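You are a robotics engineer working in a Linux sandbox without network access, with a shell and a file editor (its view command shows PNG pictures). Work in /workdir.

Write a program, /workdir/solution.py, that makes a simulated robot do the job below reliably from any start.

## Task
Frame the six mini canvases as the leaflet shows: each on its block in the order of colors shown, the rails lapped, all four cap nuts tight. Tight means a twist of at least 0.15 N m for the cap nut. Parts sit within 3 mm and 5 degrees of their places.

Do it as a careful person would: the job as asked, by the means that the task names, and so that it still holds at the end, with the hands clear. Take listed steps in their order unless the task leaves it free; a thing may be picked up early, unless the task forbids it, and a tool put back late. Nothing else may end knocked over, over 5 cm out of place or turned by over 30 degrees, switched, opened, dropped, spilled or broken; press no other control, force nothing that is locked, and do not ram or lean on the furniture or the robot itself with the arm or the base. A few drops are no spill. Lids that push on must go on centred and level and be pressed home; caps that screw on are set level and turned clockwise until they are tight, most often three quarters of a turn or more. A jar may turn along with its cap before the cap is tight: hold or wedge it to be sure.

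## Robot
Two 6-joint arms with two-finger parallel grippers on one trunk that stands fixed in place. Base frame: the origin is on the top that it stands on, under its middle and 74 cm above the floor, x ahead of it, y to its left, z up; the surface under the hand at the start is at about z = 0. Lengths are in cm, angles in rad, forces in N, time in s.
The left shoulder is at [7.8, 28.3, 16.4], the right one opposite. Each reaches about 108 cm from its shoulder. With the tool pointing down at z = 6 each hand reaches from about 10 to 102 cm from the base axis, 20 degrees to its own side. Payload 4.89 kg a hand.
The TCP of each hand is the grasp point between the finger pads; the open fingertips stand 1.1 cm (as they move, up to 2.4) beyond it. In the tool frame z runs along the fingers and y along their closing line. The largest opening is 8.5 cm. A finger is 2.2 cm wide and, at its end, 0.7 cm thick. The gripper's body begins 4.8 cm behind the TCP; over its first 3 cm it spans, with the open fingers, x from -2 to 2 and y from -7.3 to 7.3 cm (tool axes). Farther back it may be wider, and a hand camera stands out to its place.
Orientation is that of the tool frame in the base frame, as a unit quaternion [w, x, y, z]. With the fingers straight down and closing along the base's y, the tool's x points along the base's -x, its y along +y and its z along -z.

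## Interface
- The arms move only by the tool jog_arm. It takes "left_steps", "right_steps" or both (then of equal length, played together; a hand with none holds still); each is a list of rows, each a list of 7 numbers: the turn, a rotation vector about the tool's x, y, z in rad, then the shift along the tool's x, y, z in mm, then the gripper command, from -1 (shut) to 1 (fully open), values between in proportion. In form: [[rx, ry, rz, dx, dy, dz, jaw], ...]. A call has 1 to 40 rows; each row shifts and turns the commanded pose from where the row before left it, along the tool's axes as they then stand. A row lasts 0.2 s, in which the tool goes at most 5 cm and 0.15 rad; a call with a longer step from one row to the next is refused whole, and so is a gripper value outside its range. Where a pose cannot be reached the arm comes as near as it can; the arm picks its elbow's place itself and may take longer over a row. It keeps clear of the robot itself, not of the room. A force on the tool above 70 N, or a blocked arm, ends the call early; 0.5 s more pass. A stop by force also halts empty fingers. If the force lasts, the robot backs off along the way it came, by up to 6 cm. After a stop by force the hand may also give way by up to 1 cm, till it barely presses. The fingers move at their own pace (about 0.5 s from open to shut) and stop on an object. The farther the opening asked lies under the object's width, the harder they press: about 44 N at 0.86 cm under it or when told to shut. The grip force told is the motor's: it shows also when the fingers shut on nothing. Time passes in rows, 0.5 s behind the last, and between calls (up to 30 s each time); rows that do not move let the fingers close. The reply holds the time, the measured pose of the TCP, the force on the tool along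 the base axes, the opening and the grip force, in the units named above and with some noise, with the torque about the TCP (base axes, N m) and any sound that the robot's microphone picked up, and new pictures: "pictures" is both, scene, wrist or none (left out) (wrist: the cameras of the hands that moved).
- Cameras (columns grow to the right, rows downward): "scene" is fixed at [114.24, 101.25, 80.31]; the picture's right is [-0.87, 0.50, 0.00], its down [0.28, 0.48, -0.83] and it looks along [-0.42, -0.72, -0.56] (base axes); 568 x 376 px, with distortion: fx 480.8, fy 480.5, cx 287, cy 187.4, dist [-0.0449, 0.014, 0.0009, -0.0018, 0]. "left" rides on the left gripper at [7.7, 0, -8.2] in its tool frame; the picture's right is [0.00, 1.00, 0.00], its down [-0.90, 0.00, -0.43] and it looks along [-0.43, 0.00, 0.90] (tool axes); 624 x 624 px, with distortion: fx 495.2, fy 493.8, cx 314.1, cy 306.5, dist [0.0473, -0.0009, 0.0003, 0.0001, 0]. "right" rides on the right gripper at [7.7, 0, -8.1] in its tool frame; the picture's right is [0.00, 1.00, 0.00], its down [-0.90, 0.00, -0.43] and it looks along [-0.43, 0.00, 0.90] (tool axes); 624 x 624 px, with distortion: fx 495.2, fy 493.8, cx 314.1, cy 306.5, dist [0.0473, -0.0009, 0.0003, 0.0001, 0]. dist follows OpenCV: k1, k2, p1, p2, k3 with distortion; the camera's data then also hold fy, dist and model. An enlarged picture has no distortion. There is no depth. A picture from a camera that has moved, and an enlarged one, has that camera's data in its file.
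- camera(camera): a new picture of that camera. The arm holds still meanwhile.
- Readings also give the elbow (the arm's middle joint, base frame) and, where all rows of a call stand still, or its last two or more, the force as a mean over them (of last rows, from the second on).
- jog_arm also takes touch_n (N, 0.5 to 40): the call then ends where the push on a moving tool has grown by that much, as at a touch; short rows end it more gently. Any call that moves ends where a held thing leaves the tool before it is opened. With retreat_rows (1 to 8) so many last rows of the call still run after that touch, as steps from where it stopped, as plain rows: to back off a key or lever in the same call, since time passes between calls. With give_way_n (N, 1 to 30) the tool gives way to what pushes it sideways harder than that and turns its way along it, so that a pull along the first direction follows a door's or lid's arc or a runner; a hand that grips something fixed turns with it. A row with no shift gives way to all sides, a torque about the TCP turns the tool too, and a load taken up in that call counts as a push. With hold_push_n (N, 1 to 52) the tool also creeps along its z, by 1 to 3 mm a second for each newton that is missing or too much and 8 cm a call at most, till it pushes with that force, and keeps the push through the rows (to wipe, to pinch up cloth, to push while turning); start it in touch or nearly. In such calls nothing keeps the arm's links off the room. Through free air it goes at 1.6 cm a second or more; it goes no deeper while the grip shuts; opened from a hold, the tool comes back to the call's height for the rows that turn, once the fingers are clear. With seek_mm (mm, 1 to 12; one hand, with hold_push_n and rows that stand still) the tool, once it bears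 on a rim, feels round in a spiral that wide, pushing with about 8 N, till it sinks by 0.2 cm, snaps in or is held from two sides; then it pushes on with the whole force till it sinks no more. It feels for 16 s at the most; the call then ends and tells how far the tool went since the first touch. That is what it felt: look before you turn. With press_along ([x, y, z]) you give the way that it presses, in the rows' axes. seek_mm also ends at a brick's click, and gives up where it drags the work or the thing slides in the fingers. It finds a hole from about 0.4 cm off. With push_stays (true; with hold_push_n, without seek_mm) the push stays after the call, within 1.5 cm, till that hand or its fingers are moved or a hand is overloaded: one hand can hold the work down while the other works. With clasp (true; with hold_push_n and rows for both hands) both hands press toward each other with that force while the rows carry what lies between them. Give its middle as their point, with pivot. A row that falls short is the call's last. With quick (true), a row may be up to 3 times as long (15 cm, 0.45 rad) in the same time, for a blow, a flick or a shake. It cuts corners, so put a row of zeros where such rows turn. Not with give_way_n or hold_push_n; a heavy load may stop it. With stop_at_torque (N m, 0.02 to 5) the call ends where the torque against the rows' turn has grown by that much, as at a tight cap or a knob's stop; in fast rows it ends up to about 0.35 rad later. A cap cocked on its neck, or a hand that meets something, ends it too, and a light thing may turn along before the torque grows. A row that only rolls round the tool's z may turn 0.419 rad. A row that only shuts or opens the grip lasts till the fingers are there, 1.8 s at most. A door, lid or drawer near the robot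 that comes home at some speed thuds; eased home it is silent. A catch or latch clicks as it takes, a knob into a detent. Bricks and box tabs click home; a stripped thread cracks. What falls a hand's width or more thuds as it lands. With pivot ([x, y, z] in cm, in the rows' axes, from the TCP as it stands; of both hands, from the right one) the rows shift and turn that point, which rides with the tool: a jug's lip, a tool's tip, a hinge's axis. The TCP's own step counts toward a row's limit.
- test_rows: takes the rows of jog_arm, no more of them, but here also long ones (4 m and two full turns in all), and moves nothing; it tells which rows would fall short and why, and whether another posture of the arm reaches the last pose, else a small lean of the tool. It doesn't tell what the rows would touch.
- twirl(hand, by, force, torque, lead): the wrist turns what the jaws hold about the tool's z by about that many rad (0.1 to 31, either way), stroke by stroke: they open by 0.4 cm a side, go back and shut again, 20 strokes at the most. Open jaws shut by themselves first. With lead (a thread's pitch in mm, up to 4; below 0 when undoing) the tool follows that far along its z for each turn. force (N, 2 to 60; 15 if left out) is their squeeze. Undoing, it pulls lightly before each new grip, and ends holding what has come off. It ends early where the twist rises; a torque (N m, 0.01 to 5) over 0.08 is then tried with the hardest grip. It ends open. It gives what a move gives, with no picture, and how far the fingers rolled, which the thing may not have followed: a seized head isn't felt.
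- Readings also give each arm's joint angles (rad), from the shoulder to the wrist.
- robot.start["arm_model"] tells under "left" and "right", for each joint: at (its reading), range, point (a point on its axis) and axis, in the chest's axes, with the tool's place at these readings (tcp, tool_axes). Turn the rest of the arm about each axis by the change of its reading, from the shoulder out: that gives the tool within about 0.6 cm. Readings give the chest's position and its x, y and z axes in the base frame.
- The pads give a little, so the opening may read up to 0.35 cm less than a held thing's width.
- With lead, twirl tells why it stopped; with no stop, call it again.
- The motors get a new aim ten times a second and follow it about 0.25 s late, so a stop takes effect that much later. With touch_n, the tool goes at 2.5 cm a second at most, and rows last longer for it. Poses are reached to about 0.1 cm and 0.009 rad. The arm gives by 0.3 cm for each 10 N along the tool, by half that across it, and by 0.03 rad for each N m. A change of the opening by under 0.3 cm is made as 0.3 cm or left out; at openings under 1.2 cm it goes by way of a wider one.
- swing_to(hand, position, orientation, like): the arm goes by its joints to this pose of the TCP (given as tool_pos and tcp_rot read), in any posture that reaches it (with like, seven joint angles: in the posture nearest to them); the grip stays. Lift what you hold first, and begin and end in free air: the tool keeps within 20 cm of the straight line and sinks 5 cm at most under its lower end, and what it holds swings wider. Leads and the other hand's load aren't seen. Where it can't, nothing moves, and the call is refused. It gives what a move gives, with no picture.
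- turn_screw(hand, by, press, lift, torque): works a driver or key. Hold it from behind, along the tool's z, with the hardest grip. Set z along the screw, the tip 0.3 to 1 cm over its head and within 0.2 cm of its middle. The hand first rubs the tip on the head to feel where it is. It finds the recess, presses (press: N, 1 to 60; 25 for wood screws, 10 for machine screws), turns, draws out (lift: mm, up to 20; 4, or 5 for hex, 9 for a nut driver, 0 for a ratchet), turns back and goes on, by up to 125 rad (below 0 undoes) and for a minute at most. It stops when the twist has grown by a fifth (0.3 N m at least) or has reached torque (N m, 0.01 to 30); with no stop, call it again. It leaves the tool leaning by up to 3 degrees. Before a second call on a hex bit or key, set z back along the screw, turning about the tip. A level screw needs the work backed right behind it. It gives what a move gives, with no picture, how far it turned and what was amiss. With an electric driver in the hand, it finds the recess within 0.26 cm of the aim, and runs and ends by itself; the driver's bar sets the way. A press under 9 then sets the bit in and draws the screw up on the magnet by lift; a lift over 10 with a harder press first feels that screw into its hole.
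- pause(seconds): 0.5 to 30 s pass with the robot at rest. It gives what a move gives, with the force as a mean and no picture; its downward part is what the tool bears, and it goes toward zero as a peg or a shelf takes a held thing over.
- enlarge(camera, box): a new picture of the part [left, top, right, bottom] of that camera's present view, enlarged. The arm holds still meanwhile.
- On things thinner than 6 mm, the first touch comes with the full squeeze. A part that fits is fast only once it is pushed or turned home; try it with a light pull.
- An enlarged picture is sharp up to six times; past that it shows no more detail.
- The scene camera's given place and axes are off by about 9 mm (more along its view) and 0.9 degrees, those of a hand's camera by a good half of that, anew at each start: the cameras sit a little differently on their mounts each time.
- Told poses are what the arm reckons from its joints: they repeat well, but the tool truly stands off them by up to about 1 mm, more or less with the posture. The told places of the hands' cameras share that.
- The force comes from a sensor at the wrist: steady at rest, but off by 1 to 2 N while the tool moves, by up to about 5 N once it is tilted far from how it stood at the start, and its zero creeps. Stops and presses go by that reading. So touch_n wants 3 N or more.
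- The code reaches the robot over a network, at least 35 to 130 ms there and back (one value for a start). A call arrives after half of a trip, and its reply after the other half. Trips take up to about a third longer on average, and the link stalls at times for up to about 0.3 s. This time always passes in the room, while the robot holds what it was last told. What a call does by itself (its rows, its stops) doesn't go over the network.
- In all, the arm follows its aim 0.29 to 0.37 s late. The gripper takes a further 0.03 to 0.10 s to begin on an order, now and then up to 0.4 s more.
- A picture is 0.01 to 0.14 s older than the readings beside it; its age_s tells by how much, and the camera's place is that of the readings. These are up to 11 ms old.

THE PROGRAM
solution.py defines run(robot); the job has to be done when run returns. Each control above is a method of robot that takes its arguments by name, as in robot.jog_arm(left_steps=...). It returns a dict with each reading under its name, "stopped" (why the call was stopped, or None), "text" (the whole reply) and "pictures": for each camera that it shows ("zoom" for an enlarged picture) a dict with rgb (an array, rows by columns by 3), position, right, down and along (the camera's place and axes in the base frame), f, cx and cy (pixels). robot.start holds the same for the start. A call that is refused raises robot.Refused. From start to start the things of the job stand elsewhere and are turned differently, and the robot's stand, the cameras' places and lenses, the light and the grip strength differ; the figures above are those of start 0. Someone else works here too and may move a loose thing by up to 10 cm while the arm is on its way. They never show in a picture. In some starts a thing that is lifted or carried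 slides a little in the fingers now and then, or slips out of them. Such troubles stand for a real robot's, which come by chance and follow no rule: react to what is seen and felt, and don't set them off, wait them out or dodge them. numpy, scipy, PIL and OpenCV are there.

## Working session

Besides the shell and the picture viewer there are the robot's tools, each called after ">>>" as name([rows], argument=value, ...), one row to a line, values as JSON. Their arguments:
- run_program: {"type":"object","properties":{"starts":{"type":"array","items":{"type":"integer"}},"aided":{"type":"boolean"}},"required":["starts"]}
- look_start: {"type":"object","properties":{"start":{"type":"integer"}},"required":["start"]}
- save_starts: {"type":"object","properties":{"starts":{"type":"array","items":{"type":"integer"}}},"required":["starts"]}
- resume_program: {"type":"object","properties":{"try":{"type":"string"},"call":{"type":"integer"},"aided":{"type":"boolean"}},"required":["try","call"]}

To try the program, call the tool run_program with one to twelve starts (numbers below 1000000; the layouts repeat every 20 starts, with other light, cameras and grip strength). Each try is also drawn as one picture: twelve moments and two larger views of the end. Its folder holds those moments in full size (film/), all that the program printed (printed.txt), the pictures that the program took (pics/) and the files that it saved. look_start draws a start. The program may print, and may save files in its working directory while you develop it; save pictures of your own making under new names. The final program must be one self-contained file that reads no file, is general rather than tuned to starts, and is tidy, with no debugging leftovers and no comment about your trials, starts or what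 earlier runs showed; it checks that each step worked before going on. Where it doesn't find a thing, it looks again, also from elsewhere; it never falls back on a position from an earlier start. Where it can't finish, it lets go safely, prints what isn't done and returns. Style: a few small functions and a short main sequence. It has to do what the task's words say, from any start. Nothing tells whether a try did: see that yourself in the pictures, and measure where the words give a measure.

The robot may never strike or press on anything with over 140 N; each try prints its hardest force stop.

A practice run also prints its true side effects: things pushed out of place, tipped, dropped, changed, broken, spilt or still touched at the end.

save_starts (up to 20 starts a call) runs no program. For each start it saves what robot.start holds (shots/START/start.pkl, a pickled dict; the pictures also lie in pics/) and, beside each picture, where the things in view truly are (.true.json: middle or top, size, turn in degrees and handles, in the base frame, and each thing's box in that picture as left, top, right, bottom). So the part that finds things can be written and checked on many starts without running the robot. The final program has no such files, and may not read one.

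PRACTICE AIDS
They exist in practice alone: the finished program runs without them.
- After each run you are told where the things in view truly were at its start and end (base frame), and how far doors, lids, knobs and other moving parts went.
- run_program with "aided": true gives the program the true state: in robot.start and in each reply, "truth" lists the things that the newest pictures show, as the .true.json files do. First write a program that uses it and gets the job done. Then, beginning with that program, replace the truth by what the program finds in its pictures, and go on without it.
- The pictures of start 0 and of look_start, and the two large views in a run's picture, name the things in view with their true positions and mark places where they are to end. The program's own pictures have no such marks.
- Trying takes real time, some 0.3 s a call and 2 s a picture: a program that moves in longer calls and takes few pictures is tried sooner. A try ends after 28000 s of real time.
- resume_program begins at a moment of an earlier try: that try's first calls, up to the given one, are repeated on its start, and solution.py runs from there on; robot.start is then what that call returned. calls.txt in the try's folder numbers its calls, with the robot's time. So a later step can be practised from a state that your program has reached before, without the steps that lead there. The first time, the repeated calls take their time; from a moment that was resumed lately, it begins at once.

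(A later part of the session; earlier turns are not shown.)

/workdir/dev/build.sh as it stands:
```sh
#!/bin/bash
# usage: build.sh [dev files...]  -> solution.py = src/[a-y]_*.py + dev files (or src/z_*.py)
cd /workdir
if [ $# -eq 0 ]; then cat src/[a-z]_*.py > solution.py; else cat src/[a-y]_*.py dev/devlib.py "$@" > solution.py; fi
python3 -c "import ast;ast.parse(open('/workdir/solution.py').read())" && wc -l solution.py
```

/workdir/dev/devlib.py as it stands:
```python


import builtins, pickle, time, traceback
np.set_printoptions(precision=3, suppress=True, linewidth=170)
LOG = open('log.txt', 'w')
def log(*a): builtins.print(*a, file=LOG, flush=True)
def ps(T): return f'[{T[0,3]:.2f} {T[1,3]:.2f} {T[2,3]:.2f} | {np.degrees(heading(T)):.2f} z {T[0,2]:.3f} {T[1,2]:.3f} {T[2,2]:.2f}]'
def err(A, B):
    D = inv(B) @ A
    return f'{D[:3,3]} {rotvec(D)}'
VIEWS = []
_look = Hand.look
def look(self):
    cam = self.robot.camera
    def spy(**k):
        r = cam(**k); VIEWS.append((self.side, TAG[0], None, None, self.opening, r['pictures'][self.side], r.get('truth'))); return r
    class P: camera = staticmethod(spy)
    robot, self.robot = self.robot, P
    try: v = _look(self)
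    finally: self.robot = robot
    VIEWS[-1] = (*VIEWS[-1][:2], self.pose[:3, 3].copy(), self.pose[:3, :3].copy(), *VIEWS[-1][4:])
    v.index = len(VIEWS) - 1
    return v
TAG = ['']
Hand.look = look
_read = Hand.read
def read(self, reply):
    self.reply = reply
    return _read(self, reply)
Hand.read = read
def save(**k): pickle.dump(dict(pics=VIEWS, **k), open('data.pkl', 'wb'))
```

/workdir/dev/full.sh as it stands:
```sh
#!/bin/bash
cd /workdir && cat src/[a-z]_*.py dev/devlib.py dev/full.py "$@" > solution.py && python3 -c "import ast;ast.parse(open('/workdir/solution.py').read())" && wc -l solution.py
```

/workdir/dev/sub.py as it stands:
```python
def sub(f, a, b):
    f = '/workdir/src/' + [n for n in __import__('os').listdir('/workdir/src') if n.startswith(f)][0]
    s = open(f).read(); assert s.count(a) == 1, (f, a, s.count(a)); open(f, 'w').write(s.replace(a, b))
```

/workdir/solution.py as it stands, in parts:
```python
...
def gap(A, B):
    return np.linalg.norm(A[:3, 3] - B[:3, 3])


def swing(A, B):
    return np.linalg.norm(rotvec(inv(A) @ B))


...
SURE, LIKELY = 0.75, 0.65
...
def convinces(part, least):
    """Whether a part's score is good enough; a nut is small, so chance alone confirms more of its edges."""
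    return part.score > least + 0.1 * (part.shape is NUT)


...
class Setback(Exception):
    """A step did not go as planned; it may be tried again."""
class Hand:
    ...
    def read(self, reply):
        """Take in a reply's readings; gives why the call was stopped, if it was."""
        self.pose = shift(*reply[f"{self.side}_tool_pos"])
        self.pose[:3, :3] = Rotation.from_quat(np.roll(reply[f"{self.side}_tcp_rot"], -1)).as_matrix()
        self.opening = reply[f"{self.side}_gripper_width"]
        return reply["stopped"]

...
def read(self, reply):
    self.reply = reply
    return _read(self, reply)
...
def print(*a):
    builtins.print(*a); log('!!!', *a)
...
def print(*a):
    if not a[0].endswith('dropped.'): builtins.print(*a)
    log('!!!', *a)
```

```bash
cd /workdir && python3 - <<'E'
import sys; sys.path.insert(0,'/workdir/dev')
from sub import sub
sub('g', '''    if not convinces(grip.part, LIKELY):
        raise Setback(f"the {planned.name} is not where it was")
    bench.loose[bench.loose.index(planned)] = grip.part
    if gap(grip.part.pose, planned.pose) > 0.5 or swing(grip.part.pose, planned.pose) > 0.15:
''', '''    moved = gap(grip.part.pose, planned.pose)
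    if grip.part.score < LIKELY or (moved > 0.2 and not convinces(grip.part, LIKELY)):
        raise Setback(f"the {planned.name} is not where it was")
    bench.loose[bench.loose.index(planned)] = grip.part
    if moved > 0.5 or swing(grip.part.pose, planned.pose) > 0.15:
''')
E
dev/build.sh; python3 -m pyflakes solution.py 2>&1 | head; python3 - <<'E'
import ast, re, collections
src = open('/workdir/solution.py').read(); tree = ast.parse(src)
names = set()
for n in ast.walk(tree):
    if isinstance(n, (ast.FunctionDef, ast.ClassDef)): names.add(n.name)
    if isinstance(n, ast.Name) and isinstance(n.ctx, ast.Store): names.add(n.id)
    if isinstance(n, ast.Attribute) and isinstance(n.ctx, ast.Store): names.add(n.attr)
    if isinstance(n, ast.arg): names.add(n.arg)
words = collections.Counter(re.findall(r'\w+', src))
print([n for n in names if words[n] < 2])
print(sorted(((n.end_lineno - n.lineno + 1, n.name) for n in ast.walk(tree) if isinstance(n, ast.FunctionDef)), reverse=True)[:10])
print(max(len(l) for l in src.split('\n')), sum(len(l) > 130 for l in src.split('\n')))
E
```

```text
1560 solution.py
python3.13: No module named pyflakes
[]
[(27, 'find_parts'), (27, 'advance'), (26, 'rearrange'), (24, 'lower'), (22, 'calibrate'), (21, 'clearance'), (20, 'reach'), (20, 'line_up'), (19, 'install'), (18, 'match')]
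145 13
```

>>> run_program(starts=[100,101,102,103,104,105,106,107,108,109])

```text
start 100: the program ran to its end; ended at 1652 s after 600 calls; force stops 0; side effects: none; picture: runs/031_start100/film.png
truly, at the start (base frame, cm): frame backboard middle [56.8, 1.0, 2.2], turned -174.0 degrees; long rail middle [59.2, -36.6, 1.9], turned -176.0 degrees; short rail middle [59.8, -30.7, 1.9], turned -176.0 degrees; long rail middle [58.4, -25.0, 1.9], turned -176.0 degrees; short rail middle [59.0, -19.2, 1.9], turned -176.0 degrees; purple mini canvas middle [49.5, 31.0, 1.5], turned 90.0 degrees; pink mini canvas middle [58.4, 41.4, 1.5], turned 8.0 degrees; orange mini canvas middle [49.5, 22.5, 1.5], turned 90.0 degrees; yellow mini canvas middle [57.9, 22.3, 1.5], turned -157.0 degrees; teal mini canvas middle [49.5, 39.5, 1.5], turned 90.0 degrees; blue mini canvas middle [57.6, 31.5, 1.5], turned 3.0 degrees; cap nut middle [69.5, 22.3, 1.6], turned 90.0 degrees; cap nut middle [65.8, 28.3, 1.6], turned 125.0 degrees; cap nut middle [71.0, 30.1, 1.6], turned 101.0 degrees; cap nut middle [74.9, 38.8, 1.0], turned 91.0 degrees; parts board middle [57.5, 31.0, 0.5], turned 90.0 degrees
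truly, at the end (base frame, cm): frame backboard middle [56.6, 1.1, 2.2], turned -173.0 degrees; long rail middle [57.7, -9.1, 2.4], turned 6.0 degrees; short rail middle [69.2, 2.5, 2.4], turned -84.0 degrees; long rail middle [55.5, 11.3, 2.4], turned -174.0 degrees; short rail middle [44.1, -0.3, 2.4], turned -84.0 degrees; purple mini canvas middle [49.2, 4.5, 2.6], turned 6.0 degrees; pink mini canvas middle [56.2, 5.3, 2.6], turned 5.0 degrees; orange mini canvas middle [63.1, 6.1, 2.6], turned 6.0 degrees; yellow mini canvas middle [50.2, -3.8, 2.6], turned -173.0 degrees; teal mini canvas middle [57.1, -3.1, 2.6], turned 7.0 degrees; blue mini canvas middle [64.0, -2.2, 2.6], turned 7.0 degrees; cap nut middle [70.3, -7.6, 4.1], turned 39.0 degrees; cap nut middle [45.3, -10.5, 4.1], turned 48.0 degrees; cap nut middle [42.9, 9.8, 4.1], turned 83.0 degrees; cap nut middle [68.0, 12.7, 4.1], turned 44.0 degrees; paint-stained t-shirt middle [34.0, -53.5, 5.4], its own corners (two of the hem, then the upper outer ends) [[31.9, -62.9, 0.2], [32.3, -59.2, 0.1], [41.8, -63.4, 2.1], [35.6, -63.0, 0.2]], the middle of its top edge [33.9, -48.6, 9.9], 12% lying open
At the cap nut 1: the fingers missed the cap nut.

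start 101: the program ran to its end; ended at 1545 s after 604 calls; force stops 0; side effects: none; picture: runs/031_start101/film.png
truly, at the start (base frame, cm): frame backboard middle [50.2, 0.6, 2.2], turned -12.0 degrees; long rail middle [49.3, -37.6, 1.9], turned 170.0 degrees; short rail middle [51.3, -32.1, 1.9], turned 170.0 degrees; long rail middle [51.3, -26.2, 1.9], turned 170.0 degrees; short rail middle [48.0, -20.1, 1.9], turned -12.0 degrees; purple mini canvas middle [44.5, 31.0, 1.5], turned 90.0 degrees; pink mini canvas middle [55.5, 39.5, 1.5], turned 90.0 degrees; orange mini canvas middle [46.7, 20.1, 1.5], turned -18.0 degrees; yellow mini canvas middle [58.7, 19.4, 1.5], turned -91.0 degrees; teal mini canvas middle [44.5, 39.5, 1.5], turned 90.0 degrees; blue mini canvas middle [54.0, 30.7, 1.5], turned 175.0 degrees; cap nut middle [67.6, 35.8, 1.6], turned 93.0 degrees; cap nut middle [69.9, 24.0, 1.0], turned 85.0 degrees; cap nut middle [62.4, 30.1, 1.6], turned -66.0 degrees; cap nut middle [59.9, 34.3, 1.6], turned 125.0 degrees; parts board middle [52.5, 31.0, 0.5], turned 90.0 degrees
truly, at the end (base frame, cm): frame backboard middle [50.0, 0.7, 2.2], turned -12.0 degrees; long rail middle [47.8, -9.4, 2.4], turned -12.0 degrees; short rail middle [37.6, 3.4, 2.4], turned -102.0 degrees; long rail middle [52.2, 10.7, 2.4], turned 168.0 degrees; short rail middle [62.4, -1.8, 2.4], turned 78.0 degrees; purple mini canvas middle [55.9, -4.8, 2.6], turned -12.0 degrees; pink mini canvas middle [49.2, -3.5, 2.6], turned -12.0 degrees; orange mini canvas middle [42.3, -2.0, 2.6], turned -12.0 degrees; yellow mini canvas middle [57.8, 3.3, 2.6], turned 168.0 degrees; teal mini canvas middle [50.9, 4.7, 2.6], turned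 -12.0 degrees; blue mini canvas middle [44.0, 6.2, 2.6], turned 168.0 degrees; cap nut middle [39.8, 13.3, 4.1], turned 47.0 degrees; cap nut middle [35.6, -6.7, 4.1], turned -5.0 degrees; cap nut middle [60.2, -11.9, 4.1], turned -117.0 degrees; cap nut middle [64.5, 8.1, 4.1], turned 79.0 degrees; paint-stained t-shirt middle [29.0, -53.5, 5.4], its own corners (two of the hem, then the upper outer ends) [[26.9, -62.9, 0.2], [27.3, -59.2, 0.1], [36.8, -63.4, 2.1], [30.6, -63.0, 0.2]], the middle of its top edge [28.9, -48.6, 9.9], 12% lying open
At the canvas on block 3: the arm stopped in row 4 (left hand): the held thing left the tool; the commanded pose is now the measured one.

start 102: the program ran to its end; ended at 2121 s after 716 calls; force stops 0; side effects: none; picture: runs/031_start102/film.png
truly, at the start (base frame, cm): frame backboard middle [58.5, 0.1, 2.2], turned 77.0 degrees; long rail middle [54.6, -40.0, 1.9], turned -180.0 degrees; short rail middle [57.7, -33.1, 1.9], turned -179.0 degrees; long rail middle [56.6, -27.3, 1.9], turned -179.0 degrees; short rail middle [57.5, -21.5, 1.9], turned -179.0 degrees; purple mini canvas middle [44.5, 31.0, 1.5], turned 90.0 degrees; pink mini canvas middle [55.5, 39.5, 1.5], turned 90.0 degrees; orange mini canvas middle [45.7, 20.7, 1.5], turned -178.0 degrees; yellow mini canvas middle [55.5, 22.5, 1.5], turned 90.0 degrees; teal mini canvas middle [46.6, 38.8, 1.5], turned -80.0 degrees; blue mini canvas middle [56.9, 30.8, 1.5], turned -176.0 degrees; cap nut middle [66.1, 17.1, 1.0], turned -5.0 degrees; cap nut middle [64.5, 28.1, 1.6], turned 90.0 degrees; cap nut middle [62.1, 20.9, 1.6], turned 164.0 degrees; cap nut middle [63.8, 38.1, 1.6], turned -153.0 degrees; parts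 board middle [52.5, 31.0, 0.5], turned 90.0 degrees
truly, at the end (base frame, cm): frame backboard middle [58.0, 0.3, 2.2], turned 78.0 degrees; long rail middle [68.1, -1.9, 2.4], turned -102.0 degrees; short rail middle [55.4, -12.0, 2.4], turned 167.0 degrees; long rail middle [48.0, 2.5, 2.4], turned -102.0 degrees; short rail middle [60.8, 12.7, 2.4], turned 168.0 degrees; purple mini canvas middle [52.4, -5.6, 2.6], turned 77.0 degrees; pink mini canvas middle [54.0, 1.1, 2.6], turned 78.0 degrees; orange mini canvas middle [55.4, 8.0, 2.6], turned -102.0 degrees; yellow mini canvas middle [60.6, -7.4, 2.6], turned 78.0 degrees; teal mini canvas middle [62.1, -0.7, 2.6], turned -102.0 degrees; blue mini canvas middle [63.7, 6.2, 2.6], turned 78.0 degrees; cap nut middle [50.8, 14.8, 4.1], turned 153.0 degrees; cap nut middle [45.4, -9.9, 4.1], turned 61.0 degrees; cap nut middle [70.7, 10.4, 4.1], turned 107.0 degrees; cap nut middle [65.3, -14.2, 4.1], turned 146.0 degrees; paint-stained t-shirt middle [29.0, -53.5, 5.4], its own corners (two of the hem, then the upper outer ends) [[26.9, -62.9, 0.2], [27.3, -59.2, 0.1], [36.8, -63.4, 2.1], [30.6, -63.0, 0.2]], the middle of its top edge [28.9, -48.6, 9.9], 12% lying open
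At the canvas on block 2: the fingers missed the canvas.
At the cap nut 2: the cap nut has not come tight (None).
At the cap nut 3: the cap nut has not come tight (None).

start 103: the program ran to its end; ended at 1494 s after 569 calls; force stops 0; side effects: none; picture: runs/031_start103/film.png
truly, at the start (base frame, cm): frame backboard middle [47.6, 3.5, 2.2], turned 90.0 degrees; long rail middle [48.8, -39.4, 1.9], turned -9.0 degrees; short rail middle [54.1, -32.3, 1.9], turned 177.0 degrees; long rail middle [53.5, -26.5, 1.9], turned 177.0 degrees; short rail middle [54.8, -15.1, 1.1], turned -5.0 degrees; pink mini canvas middle [55.5, 39.5, 1.5], turned 90.0 degrees; orange mini canvas middle [46.4, 23.4, 1.5], turned 90.0 degrees; yellow mini canvas middle [55.5, 22.5, 1.5], turned 90.0 degrees; teal mini canvas middle [44.5, 39.5, 1.5], turned 90.0 degrees; blue mini canvas middle [55.5, 31.0, 1.5], turned 90.0 degrees; cap nut middle [64.5, 22.3, 1.6], turned 90.0 degrees; cap nut middle [70.0, 21.9, 1.0], turned -93.0 degrees; cap nut middle [66.4, 36.4, 1.6], turned 143.0 degrees; cap nut middle [63.6, 26.2, 1.6], turned 68.0 degrees; parts board middle [53.3, -29.4, 0.5], turned 87.0 degrees; parts board middle [52.5, 31.0, 0.5], turned 90.0 degrees
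truly, at the end (base frame, cm): frame backboard middle [47.3, 3.4, 2.2], turned 90.0 degrees; long rail middle [37.0, 3.5, 2.4], turned -90.0 degrees; short rail middle [47.4, 16.1, 2.4], turned -180.0 degrees; long rail middle [57.6, 3.5, 2.4], turned -90.0 degrees; short rail middle [47.4, -9.2, 2.4], turned 0.0 degrees; purple mini canvas middle [43.2, -3.5, 2.6], turned 90.0 degrees; pink mini canvas middle [43.1, 3.4, 2.6], turned 90.0 degrees; orange mini canvas middle [43.1, 10.5, 2.6], turned 90.0 degrees; yellow mini canvas middle [51.5, -3.5, 2.6], turned 90.0 degrees; teal mini canvas middle [51.5, 3.4, 2.6], turned 90.0 degrees; blue mini canvas middle [51.5, 10.5, 2.6], turned 90.0 degrees; cap nut middle [37.1, -9.2, 4.1], turned 51.0 degrees; cap nut middle [37.1, 16.0, 4.1], turned 177.0 degrees; cap nut middle [57.5, -9.2, 4.1], turned 72.0 degrees; cap nut middle [57.5, 16.0, 4.1], turned 29.0 degrees; paint-stained t-shirt middle [29.0, -53.5, 5.4], its own corners (two of the hem, then the upper outer ends) [[26.9, -62.9, 0.2], [27.3, -59.2, 0.1], [36.8, -63.4, 2.1], [30.6, -63.0, 0.2]], the middle of its top edge [28.9, -48.6, 9.9], 12% lying open
At the long rail 2: the arm stopped in row 5 (right hand): the held thing left the tool; the commanded pose is now the measured one.

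start 104: the program ran to its end; ended at 1491 s after 560 calls; force stops 0; side effects: none; picture: runs/031_start104/film.png
truly, at the start (base frame, cm): frame backboard middle [50.2, 0.1, 2.2], turned 92.0 degrees; long rail middle [49.7, -37.2, 1.9], turned 179.0 degrees; short rail middle [46.5, -33.5, 1.9], turned 180.0 degrees; long rail middle [50.0, -25.6, 1.9], turned 179.0 degrees; short rail middle [51.1, -19.8, 1.9], turned 179.0 degrees; purple mini canvas middle [47.2, 31.4, 1.5], turned 172.0 degrees; pink mini canvas middle [54.7, 40.7, 1.5], turned -53.0 degrees; orange mini canvas middle [50.6, 20.5, 1.5], turned 26.0 degrees; yellow mini canvas middle [61.3, 23.1, 1.5], turned 74.0 degrees; teal mini canvas middle [44.5, 39.5, 1.5], turned 90.0 degrees; blue mini canvas middle [55.5, 31.0, 1.5], turned 90.0 degrees; cap nut middle [69.8, 34.8, 1.0], turned 99.0 degrees; cap nut middle [65.5, 29.6, 1.6], turned -80.0 degrees; cap nut middle [67.4, 39.2, 1.6], turned -51.0 degrees; cap nut middle [62.3, 40.5, 1.6], turned 35.0 degrees; parts board middle [52.5, 31.0, 0.5], turned 90.0 degrees
truly, at the end (base frame, cm): frame backboard middle [50.0, 0.0, 2.2], turned 92.0 degrees; long rail middle [60.3, 0.4, 2.4], turned -88.0 degrees; short rail middle [49.5, 12.6, 2.4], turned -178.0 degrees; long rail middle [39.7, -0.4, 2.4], turned 92.0 degrees; short rail middle [50.5, -12.6, 2.4], turned -178.0 degrees; purple mini canvas middle [46.0, -7.1, 2.6], turned 92.0 degrees; pink mini canvas middle [45.8, -0.2, 2.6], turned -88.0 degrees; orange mini canvas middle [45.5, 6.8, 2.6], turned 92.0 degrees; yellow mini canvas middle [54.5, -6.9, 2.6], turned 92.0 degrees; teal mini canvas middle [54.2, 0.1, 2.6], turned 92.0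 degrees; blue mini canvas middle [53.9, 7.1, 2.6], turned 92.0 degrees; cap nut middle [39.3, 12.2, 4.1], turned 94.0 degrees; cap nut middle [60.6, -12.2, 4.1], turned -123.0 degrees; cap nut middle [59.7, 12.9, 4.1], turned -106.0 degrees; cap nut middle [40.3, -13.0, 4.1], turned -29.0 degrees; paint-stained t-shirt middle [29.0, -53.5, 5.4], its own corners (two of the hem, then the upper outer ends) [[26.9, -62.9, 0.2], [27.3, -59.2, 0.1], [36.8, -63.4, 2.1], [30.6, -63.0, 0.2]], the middle of its top edge [28.9, -48.6, 9.9], 12% lying open

start 105: the program ran to its end; ended at 1434 s after 538 calls; force stops 0; side effects: none; picture: runs/031_start105/film.png
truly, at the start (base frame, cm): frame backboard middle [53.9, -4.0, 2.2], turned 1.0 degrees; long rail middle [54.2, -39.0, 1.9], turned 176.0 degrees; short rail middle [55.6, -33.2, 1.9], turned 176.0 degrees; long rail middle [59.5, -27.5, 1.9], turned 170.0 degrees; short rail middle [56.5, -21.7, 1.9], turned 176.0 degrees; purple mini canvas middle [49.5, 31.0, 1.5], turned 90.0 degrees; pink mini canvas middle [60.5, 39.5, 1.5], turned 90.0 degrees; orange mini canvas middle [50.7, 22.2, 1.5], turned 106.0 degrees; yellow mini canvas middle [60.5, 22.5, 1.5], turned 90.0 degrees; teal mini canvas middle [49.5, 39.5, 1.5], turned 90.0 degrees; blue mini canvas middle [60.5, 31.0, 1.5], turned 90.0 degrees; cap nut middle [74.5, 18.2, 1.0], turned 58.0 degrees; cap nut middle [74.8, 27.2, 1.0], turned 83.0 degrees; cap nut middle [67.2, 26.8, 1.6], turned 76.0 degrees; cap nut middle [67.2, 41.0, 1.6], turned -144.0 degrees; parts board middle [57.5, 31.0, 0.5], turned 90.0 degrees
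truly, at the end (base frame, cm): frame backboard middle [53.7, -3.8, 2.2], turned 1.0 degrees; long rail middle [53.6, 6.4, 2.4], turned -179.0 degrees; short rail middle [66.4, -3.8, 2.4], turned -89.0 degrees; long rail middle [53.8, -14.1, 2.4], turned -180.0 degrees; short rail middle [41.1, -3.9, 2.4], turned -90.0 degrees; purple mini canvas middle [46.7, 0.2, 2.6], turned 1.0 degrees; pink mini canvas middle [53.7, 0.4, 2.6], turned 1.0 degrees; orange mini canvas middle [60.7, 0.4, 2.6], turned 1.0 degrees; yellow mini canvas middle [46.7, -8.1, 2.6], turned 0.0 degrees; teal mini canvas middle [53.8, -8.0, 2.6], turned 1.0 degrees; blue mini canvas middle [60.8, -8.0, 2.6], turned 1.0 degrees; cap nut middle [66.2, 6.5, 4.1], turned 64.0 degrees; cap nut middle [66.4, -13.9, 4.1], turned 34.0 degrees; cap nut middle [41.0, 6.2, 4.1], turned 30.0 degrees; cap nut middle [41.2, -14.2, 4.1], turned 118.0 degrees; paint-stained t-shirt middle [34.0, -53.5, 5.4], its own corners (two of the hem, then the upper outer ends) [[31.9, -62.9, 0.2], [32.3, -59.2, 0.1], [41.8, -63.4, 2.1], [35.6, -63.0, 0.2]], the middle of its top edge [33.9, -48.6, 9.9], 12% lying open

start 106: the program ran to its end; ended at 1393 s after 495 calls; force stops 0; side effects: none; picture: runs/031_start106/film.png
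truly, at the start (base frame, cm): frame backboard middle [52.7, 5.9, 2.2], turned -158.0 degrees; long rail middle [54.4, -33.4, 1.9], turned 179.0 degrees; short rail middle [53.0, -25.3, 1.9], turned -2.0 degrees; long rail middle [54.6, -21.8, 1.9], turned 179.0 degrees; short rail middle [55.7, -16.0, 1.9], turned 179.0 degrees; purple mini canvas middle [44.5, 36.0, 1.5], turned 90.0 degrees; pink mini canvas middle [57.5, 43.3, 1.5], turned -91.0 degrees; orange mini canvas middle [46.0, 29.4, 1.5], turned -97.0 degrees; yellow mini canvas middle [58.8, 28.0, 1.5], turned 14.0 degrees; teal mini canvas middle [44.9, 45.4, 1.5], turned -134.0 degrees; blue mini canvas middle [55.5, 36.0, 1.5], turned 90.0 degrees; cap nut middle [64.5, 27.3, 1.6], turned 90.0 degrees; cap nut middle [66.8, 32.6, 1.6], turned 161.0 degrees; cap nut middle [52.7, 28.5, 1.6], turned 29.0 degrees; cap nut middle [66.5, 43.1, 1.6], turned -117.0 degrees; parts board middle [54.6, -24.7, 0.5], turned 89.0 degrees
truly, at the end (base frame, cm): frame backboard middle [52.5, 5.9, 2.2], turned -159.0 degrees; long rail middle [48.8, 15.5, 2.4], turned -159.0 degrees; short rail middle [40.8, 1.2, 2.4], turned 111.0 degrees; long rail middle [56.3, -3.7, 2.4], turned -159.0 degrees; short rail middle [64.3, 10.5, 2.4], turned 111.0 degrees; purple mini canvas middle [44.5, 7.3, 2.6], turned 21.0 degrees; pink mini canvas middle [51.0, 9.8, 2.6], turned -159.0 degrees; orange mini canvas middle [57.5, 12.4, 2.6], turned -158.0 degrees; yellow mini canvas middle [47.6, -0.6, 2.6], turned 21.0 degrees; teal mini canvas middle [54.1, 2.0, 2.6], turned -159.0 degrees; blue mini canvas middle [60.6, 4.5, 2.6], turned 21.0 degrees; cap nut middle [37.1, 10.8, 4.1], turned 56.0 degrees; cap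 nut middle [60.5, 20.0, 4.1], turned 142.0 degrees; cap nut middle [44.5, -8.2, 4.1], turned -35.0 degrees; cap nut middle [68.0, 1.0, 4.1], turned 174.0 degrees; paint-stained t-shirt middle [29.0, -48.5, 5.4], its own corners (two of the hem, then the upper outer ends) [[26.9, -57.9, 0.2], [27.3, -54.2, 0.1], [36.8, -58.4, 2.1], [30.6, -58.0, 0.2]], the middle of its top edge [28.9, -43.6, 9.9], 12% lying open

start 107: the program ran to its end; ended at 1505 s after 538 calls; force stops 0; side effects: none; picture: runs/031_start107/film.png
truly, at the start (base frame, cm): frame backboard middle [65.9, 3.9, 2.2], turned -91.0 degrees; long rail middle [58.7, -34.7, 1.9], turned -175.0 degrees; short rail middle [58.7, -26.2, 1.9], turned -179.0 degrees; long rail middle [59.8, -20.4, 1.9], turned 10.0 degrees; short rail middle [58.5, -14.6, 1.9], turned -179.0 degrees; purple mini canvas middle [49.5, 36.0, 1.5], turned 90.0 degrees; pink mini canvas middle [63.1, 44.9, 1.5], turned -97.0 degrees; orange mini canvas middle [49.5, 24.4, 1.5], turned 147.0 degrees; yellow mini canvas middle [60.5, 27.5, 1.5], turned 90.0 degrees; teal mini canvas middle [50.8, 46.3, 1.5], turned 47.0 degrees; blue mini canvas middle [60.5, 36.0, 1.5], turned 90.0 degrees; cap nut middle [72.9, 28.0, 1.6], turned 69.0 degrees; cap nut middle [69.5, 33.1, 1.6], turned 90.0 degrees; cap nut middle [71.5, 40.5, 1.6], turned -114.0 degrees; cap nut middle [69.5, 44.7, 1.6], turned 90.0 degrees; parts board middle [57.5, 36.0, 0.5], turned 90.0 degrees
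truly, at the end (base frame, cm): frame backboard middle [65.6, 4.0, 2.2], turned -91.0 degrees; long rail middle [55.3, 4.2, 2.4], turned -91.0 degrees; short rail middle [65.9, 16.7, 2.4], turned 179.0 degrees; long rail middle [75.9, 3.8, 2.4], turned -91.0 degrees; short rail middle [65.5, -8.6, 2.4], turned 178.0 degrees; purple mini canvas middle [61.3, -2.9, 2.6], turned 89.0 degrees; pink mini canvas middle [61.4, 4.0, 2.6], turned -91.0 degrees; orange mini canvas middle [61.5, 11.0, 2.6], turned 89.0 degrees; yellow mini canvas middle [69.7, -3.1, 2.6], turned 89.0 degrees; teal mini canvas middle [69.8, 3.9, 2.6], turned 90.0 degrees; blue mini canvas middle [70.0, 10.9, 2.6], turned 89.0 degrees; cap nut middle [55.6, 16.8, 4.1], turned 46.0 degrees; cap nut middle [76.0, 16.4, 4.1], turned 51.0 degrees; cap nut middle [55.2, -8.4, 4.1], turned -169.0 degrees; cap nut middle [75.6, -8.8, 4.1], turned 17.0 degrees; paint-stained t-shirt middle [34.0, -48.5, 5.4], its own corners (two of the hem, then the upper outer ends) [[31.9, -57.9, 0.2], [32.3, -54.2, 0.1], [41.8, -58.4, 2.1], [35.6, -58.0, 0.2]], the middle of its top edge [33.9, -43.6, 9.9], 12% lying open

start 108: the program ran to its end; ended at 1445 s after 534 calls; force stops 0; side effects: none; picture: runs/031_start108/film.png
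truly, at the start (base frame, cm): frame backboard middle [55.7, -0.2, 2.2], turned 89.0 degrees; long rail middle [52.1, -39.2, 1.9], turned -179.0 degrees; short rail middle [53.0, -33.4, 1.9], turned -179.0 degrees; long rail middle [56.0, -24.4, 1.9], turned -179.0 degrees; short rail middle [59.9, -19.6, 1.9], turned 2.0 degrees; purple mini canvas middle [44.5, 31.0, 1.5], turned 90.0 degrees; pink mini canvas middle [55.5, 39.5, 1.5], turned 90.0 degrees; orange mini canvas middle [44.5, 22.5, 1.5], turned 90.0 degrees; yellow mini canvas middle [58.4, 20.6, 1.5], turned 170.0 degrees; teal mini canvas middle [44.5, 39.5, 1.5], turned 90.0 degrees; blue mini canvas middle [54.7, 31.5, 1.5], turned 55.0 degrees; cap nut middle [67.2, 18.0, 1.1], turned 137.0 degrees; cap nut middle [63.4, 30.0, 1.6], turned 145.0 degrees; cap nut middle [64.5, 33.9, 1.6], turned 90.0 degrees; cap nut middle [64.4, 41.9, 1.6], turned 135.0 degrees; parts board middle [52.5, 31.0, 0.5], turned 90.0 degrees
truly, at the end (base frame, cm): frame backboard middle [55.4, -0.1, 2.2], turned 89.0 degrees; long rail middle [45.2, 0.2, 2.4], turned -91.0 degrees; short rail middle [55.6, 12.6, 2.4], turned 179.0 degrees; long rail middle [65.7, -0.3, 2.4], turned -91.0 degrees; short rail middle [55.2, -12.7, 2.4], turned -1.0 degrees; purple mini canvas middle [51.1, -7.0, 2.6], turned 89.0 degrees; pink mini canvas middle [51.2, 0.0, 2.6], turned 89.0 degrees; orange mini canvas middle [51.3, 7.0, 2.6], turned 89.0 degrees; yellow mini canvas middle [59.5, -7.1, 2.6], turned 89.0 degrees; teal mini canvas middle [59.6, -0.1, 2.6], turned 89.0 degrees; blue mini canvas middle [59.7, 6.8, 2.6], turned 89.0 degrees; cap nut middle [45.4, 12.7, 4.1], turned -158.0 degrees; cap nut middle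 [65.8, 12.4, 4.1], turned 102.0 degrees; cap nut middle [45.0, -12.5, 4.1], turned 22.0 degrees; cap nut middle [65.4, -12.8, 4.1], turned 65.0 degrees; parts board middle [52.0, -30.5, 0.5], turned 91.0 degrees

start 109: the program ran to its end; ended at 1450 s after 545 calls; force stops 0; side effects: none; picture: runs/031_start109/film.png
truly, at the start (base frame, cm): frame backboard middle [59.2, 1.0, 2.2], turned 17.0 degrees; long rail middle [56.0, -39.7, 1.9], turned 171.0 degrees; short rail middle [57.9, -34.1, 1.9], turned 171.0 degrees; long rail middle [57.8, -28.2, 1.9], turned 171.0 degrees; short rail middle [59.7, -22.7, 1.9], turned 171.0 degrees; purple mini canvas middle [49.5, 31.0, 1.5], turned 90.0 degrees; pink mini canvas middle [60.5, 39.5, 1.5], turned 90.0 degrees; orange mini canvas middle [49.5, 22.5, 1.5], turned 90.0 degrees; yellow mini canvas middle [64.6, 21.7, 1.5], turned -16.0 degrees; teal mini canvas middle [49.5, 39.5, 1.5], turned 90.0 degrees; blue mini canvas middle [60.5, 31.0, 1.5], turned 90.0 degrees; cap nut middle [71.8, 19.7, 1.6], turned 170.0 degrees; cap nut middle [71.5, 32.8, 1.6], turned -52.0 degrees; cap nut middle [74.9, 38.3, 1.0], turned -94.0 degrees; cap nut middle [69.5, 39.7, 1.6], turned 90.0 degrees; parts board middle [57.4, -31.1, 0.5], turned 81.0 degrees
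truly, at the end (base frame, cm): frame backboard middle [59.0, 1.2, 2.2], turned 17.0 degrees; long rail middle [56.0, 11.0, 2.4], turned -163.0 degrees; short rail middle [71.1, 4.8, 2.4], turned -73.0 degrees; long rail middle [62.0, -8.6, 2.4], turned -163.0 degrees; short rail middle [46.9, -2.6, 2.4], turned -73.0 degrees; purple mini canvas middle [51.0, 3.1, 2.6], turned 17.0 degrees; pink mini canvas middle [57.7, 5.2, 2.6], turned 17.0 degrees; orange mini canvas middle [64.5, 7.2, 2.6], turned 17.0 degrees; yellow mini canvas middle [53.6, -4.9, 2.6], turned 17.0 degrees; teal mini canvas middle [60.3, -2.8, 2.6], turned 17.0 degrees; blue mini canvas middle [66.9, -0.8, 2.6], turned 17.0 degrees; cap nut middle [74.0, -4.9, 4.1], turned 133.0 degrees; cap nut middle [43.9, 7.2, 4.1], turned -125.0 degrees; cap nut middle [68.0, 14.6, 4.1], turned -112.0 degrees; cap nut middle [49.9, -12.3, 4.1], turned 1.0 degrees; paint-stained t-shirt middle [34.0, -53.5, 5.4], its own corners (two of the hem, then the upper outer ends) [[31.9, -62.9, 0.2], [32.3, -59.2, 0.1], [41.8, -63.4, 2.1], [35.6, -63.0, 0.2]], the middle of its top edge [33.9, -48.6, 9.9], 12% lying open
```

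```bash
cd /workdir; cp solution.py dev/solution_031.py; ls runs/031_start102; cat runs/031_start102/printed.txt; grep -n twirl runs/031_start102/calls.txt | cut -c1-260
```

```text
calls.txt
film
film.png
pics
printed.txt
solution.py
At the canvas on block 2: the fingers missed the canvas.
At the cap nut 2: the cap nut has not come tight (None).
At the cap nut 3: the cap nut has not come tight (None).
396:396 663.6 s twirl
398:398 734.6 s twirl
400:400 772.5 s twirl
428:428 870.8 s twirl
433:433 936.3 s twirl
435:435 1002.7 s twirl
437:437 1065.3 s twirl
442:442 1136.6 s twirl
495:495 1240.3 s twirl
527:527 1342.7 s twirl
531:531 1406.1 s twirl
533:533 1477.7 s twirl
535:535 1556.9 s twirl
537:537 1623.3 s twirl
591:591 1748.2 s twirl
641:641 1875.2 s twirl
643:643 1946.3 s twirl
648:648 1996.5 s twirl
```

View /workdir/runs/031_start102/film.png

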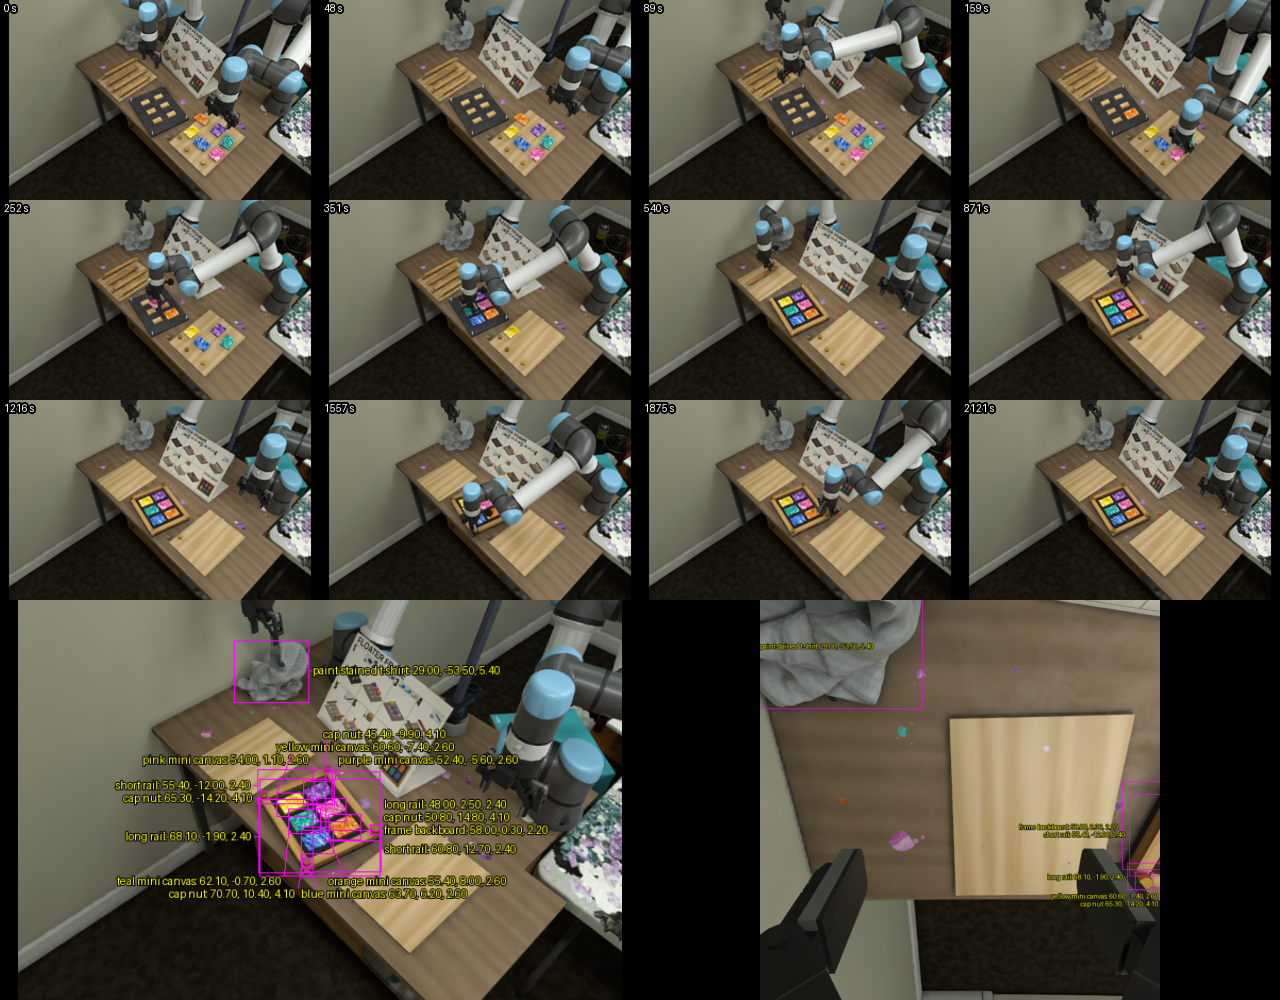

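```bash
cd /workdir && sed -n 424,445p runs/031_start102/calls.txt | cut -c1-200; dev/full.sh
```

```text
424 804.4 s jog_arm
425 805.5 s jog_arm
426 807.0 s jog_arm
427 808.5 s jog_arm
428 870.8 s twirl
429 872.3 s jog_arm
430 873.7 s jog_arm
431 875.2 s jog_arm
432 876.7 s jog_arm
433 936.3 s twirl
434 937.7 s jog_arm
435 1002.7 s twirl
436 1004.2 s jog_arm
437 1065.3 s twirl
438 1066.8 s jog_arm
439 1068.2 s jog_arm
440 1069.7 s jog_arm
441 1071.2 s jog_arm
442 1136.6 s twirl
443 1137.5 s jog_arm
444 1138.6 s jog_arm
445 1139.8 s jog_arm
1661 solution.py
```

>>> run_program(starts=[102])

```text
start 102: the program ran to its end; ended at 1900 s after 634 calls; force stops 0; side effects: none; picture: runs/032_start102/film.png
truly, at the start (base frame, cm): frame backboard middle [58.5, 0.1, 2.2], turned 77.0 degrees; long rail middle [54.6, -40.0, 1.9], turned -180.0 degrees; short rail middle [57.7, -33.1, 1.9], turned -179.0 degrees; long rail middle [56.6, -27.3, 1.9], turned -179.0 degrees; short rail middle [57.5, -21.5, 1.9], turned -179.0 degrees; purple mini canvas middle [44.5, 31.0, 1.5], turned 90.0 degrees; pink mini canvas middle [55.5, 39.5, 1.5], turned 90.0 degrees; orange mini canvas middle [45.7, 20.7, 1.5], turned -178.0 degrees; yellow mini canvas middle [55.5, 22.5, 1.5], turned 90.0 degrees; teal mini canvas middle [46.6, 38.8, 1.5], turned -80.0 degrees; blue mini canvas middle [56.9, 30.8, 1.5], turned -176.0 degrees; cap nut middle [66.1, 17.1, 1.0], turned -5.0 degrees; cap nut middle [64.5, 28.1, 1.6], turned 90.0 degrees; cap nut middle [62.1, 20.9, 1.6], turned 164.0 degrees; cap nut middle [63.8, 38.1, 1.6], turned -153.0 degrees; parts board middle [52.5, 31.0, 0.5], turned 90.0 degrees
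truly, at the end (base frame, cm): frame backboard middle [58.2, 0.3, 2.2], turned 78.0 degrees; long rail middle [68.3, -1.9, 2.4], turned -102.0 degrees; short rail middle [55.6, -12.0, 2.4], turned 167.0 degrees; long rail middle [48.2, 2.6, 2.4], turned -102.0 degrees; short rail middle [61.0, 12.7, 2.4], turned 168.0 degrees; purple mini canvas middle [52.7, -5.6, 2.6], turned 78.0 degrees; pink mini canvas middle [54.1, 1.2, 2.6], turned 77.0 degrees; orange mini canvas middle [55.6, 8.0, 2.6], turned -102.0 degrees; yellow mini canvas middle [60.7, -7.5, 2.6], turned 78.0 degrees; teal mini canvas middle [62.4, -0.6, 2.6], turned -102.0 degrees; blue mini canvas middle [63.8, 6.2, 2.6], turned 78.0 degrees; cap nut middle [50.9, 14.8, 4.1], turned -24.0 degrees; cap nut middle [45.5, -9.9, 4.1], turned 45.0 degrees; cap nut middle [70.8, 10.4, 4.1], turned 124.0 degrees; cap nut middle [65.5, -14.2, 4.1], turned 135.0 degrees; paint-stained t-shirt middle [29.0, -53.5, 5.4], its own corners (two of the hem, then the upper outer ends) [[26.9, -62.9, 0.2], [27.3, -59.2, 0.1], [36.8, -63.4, 2.1], [30.6, -63.0, 0.2]], the middle of its top edge [28.9, -48.6, 9.9], 12% lying open
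At the cap nut 3: the cap nut has not come tight (it turns too hard, or the strokes slip, at about 0.21 N m).
```

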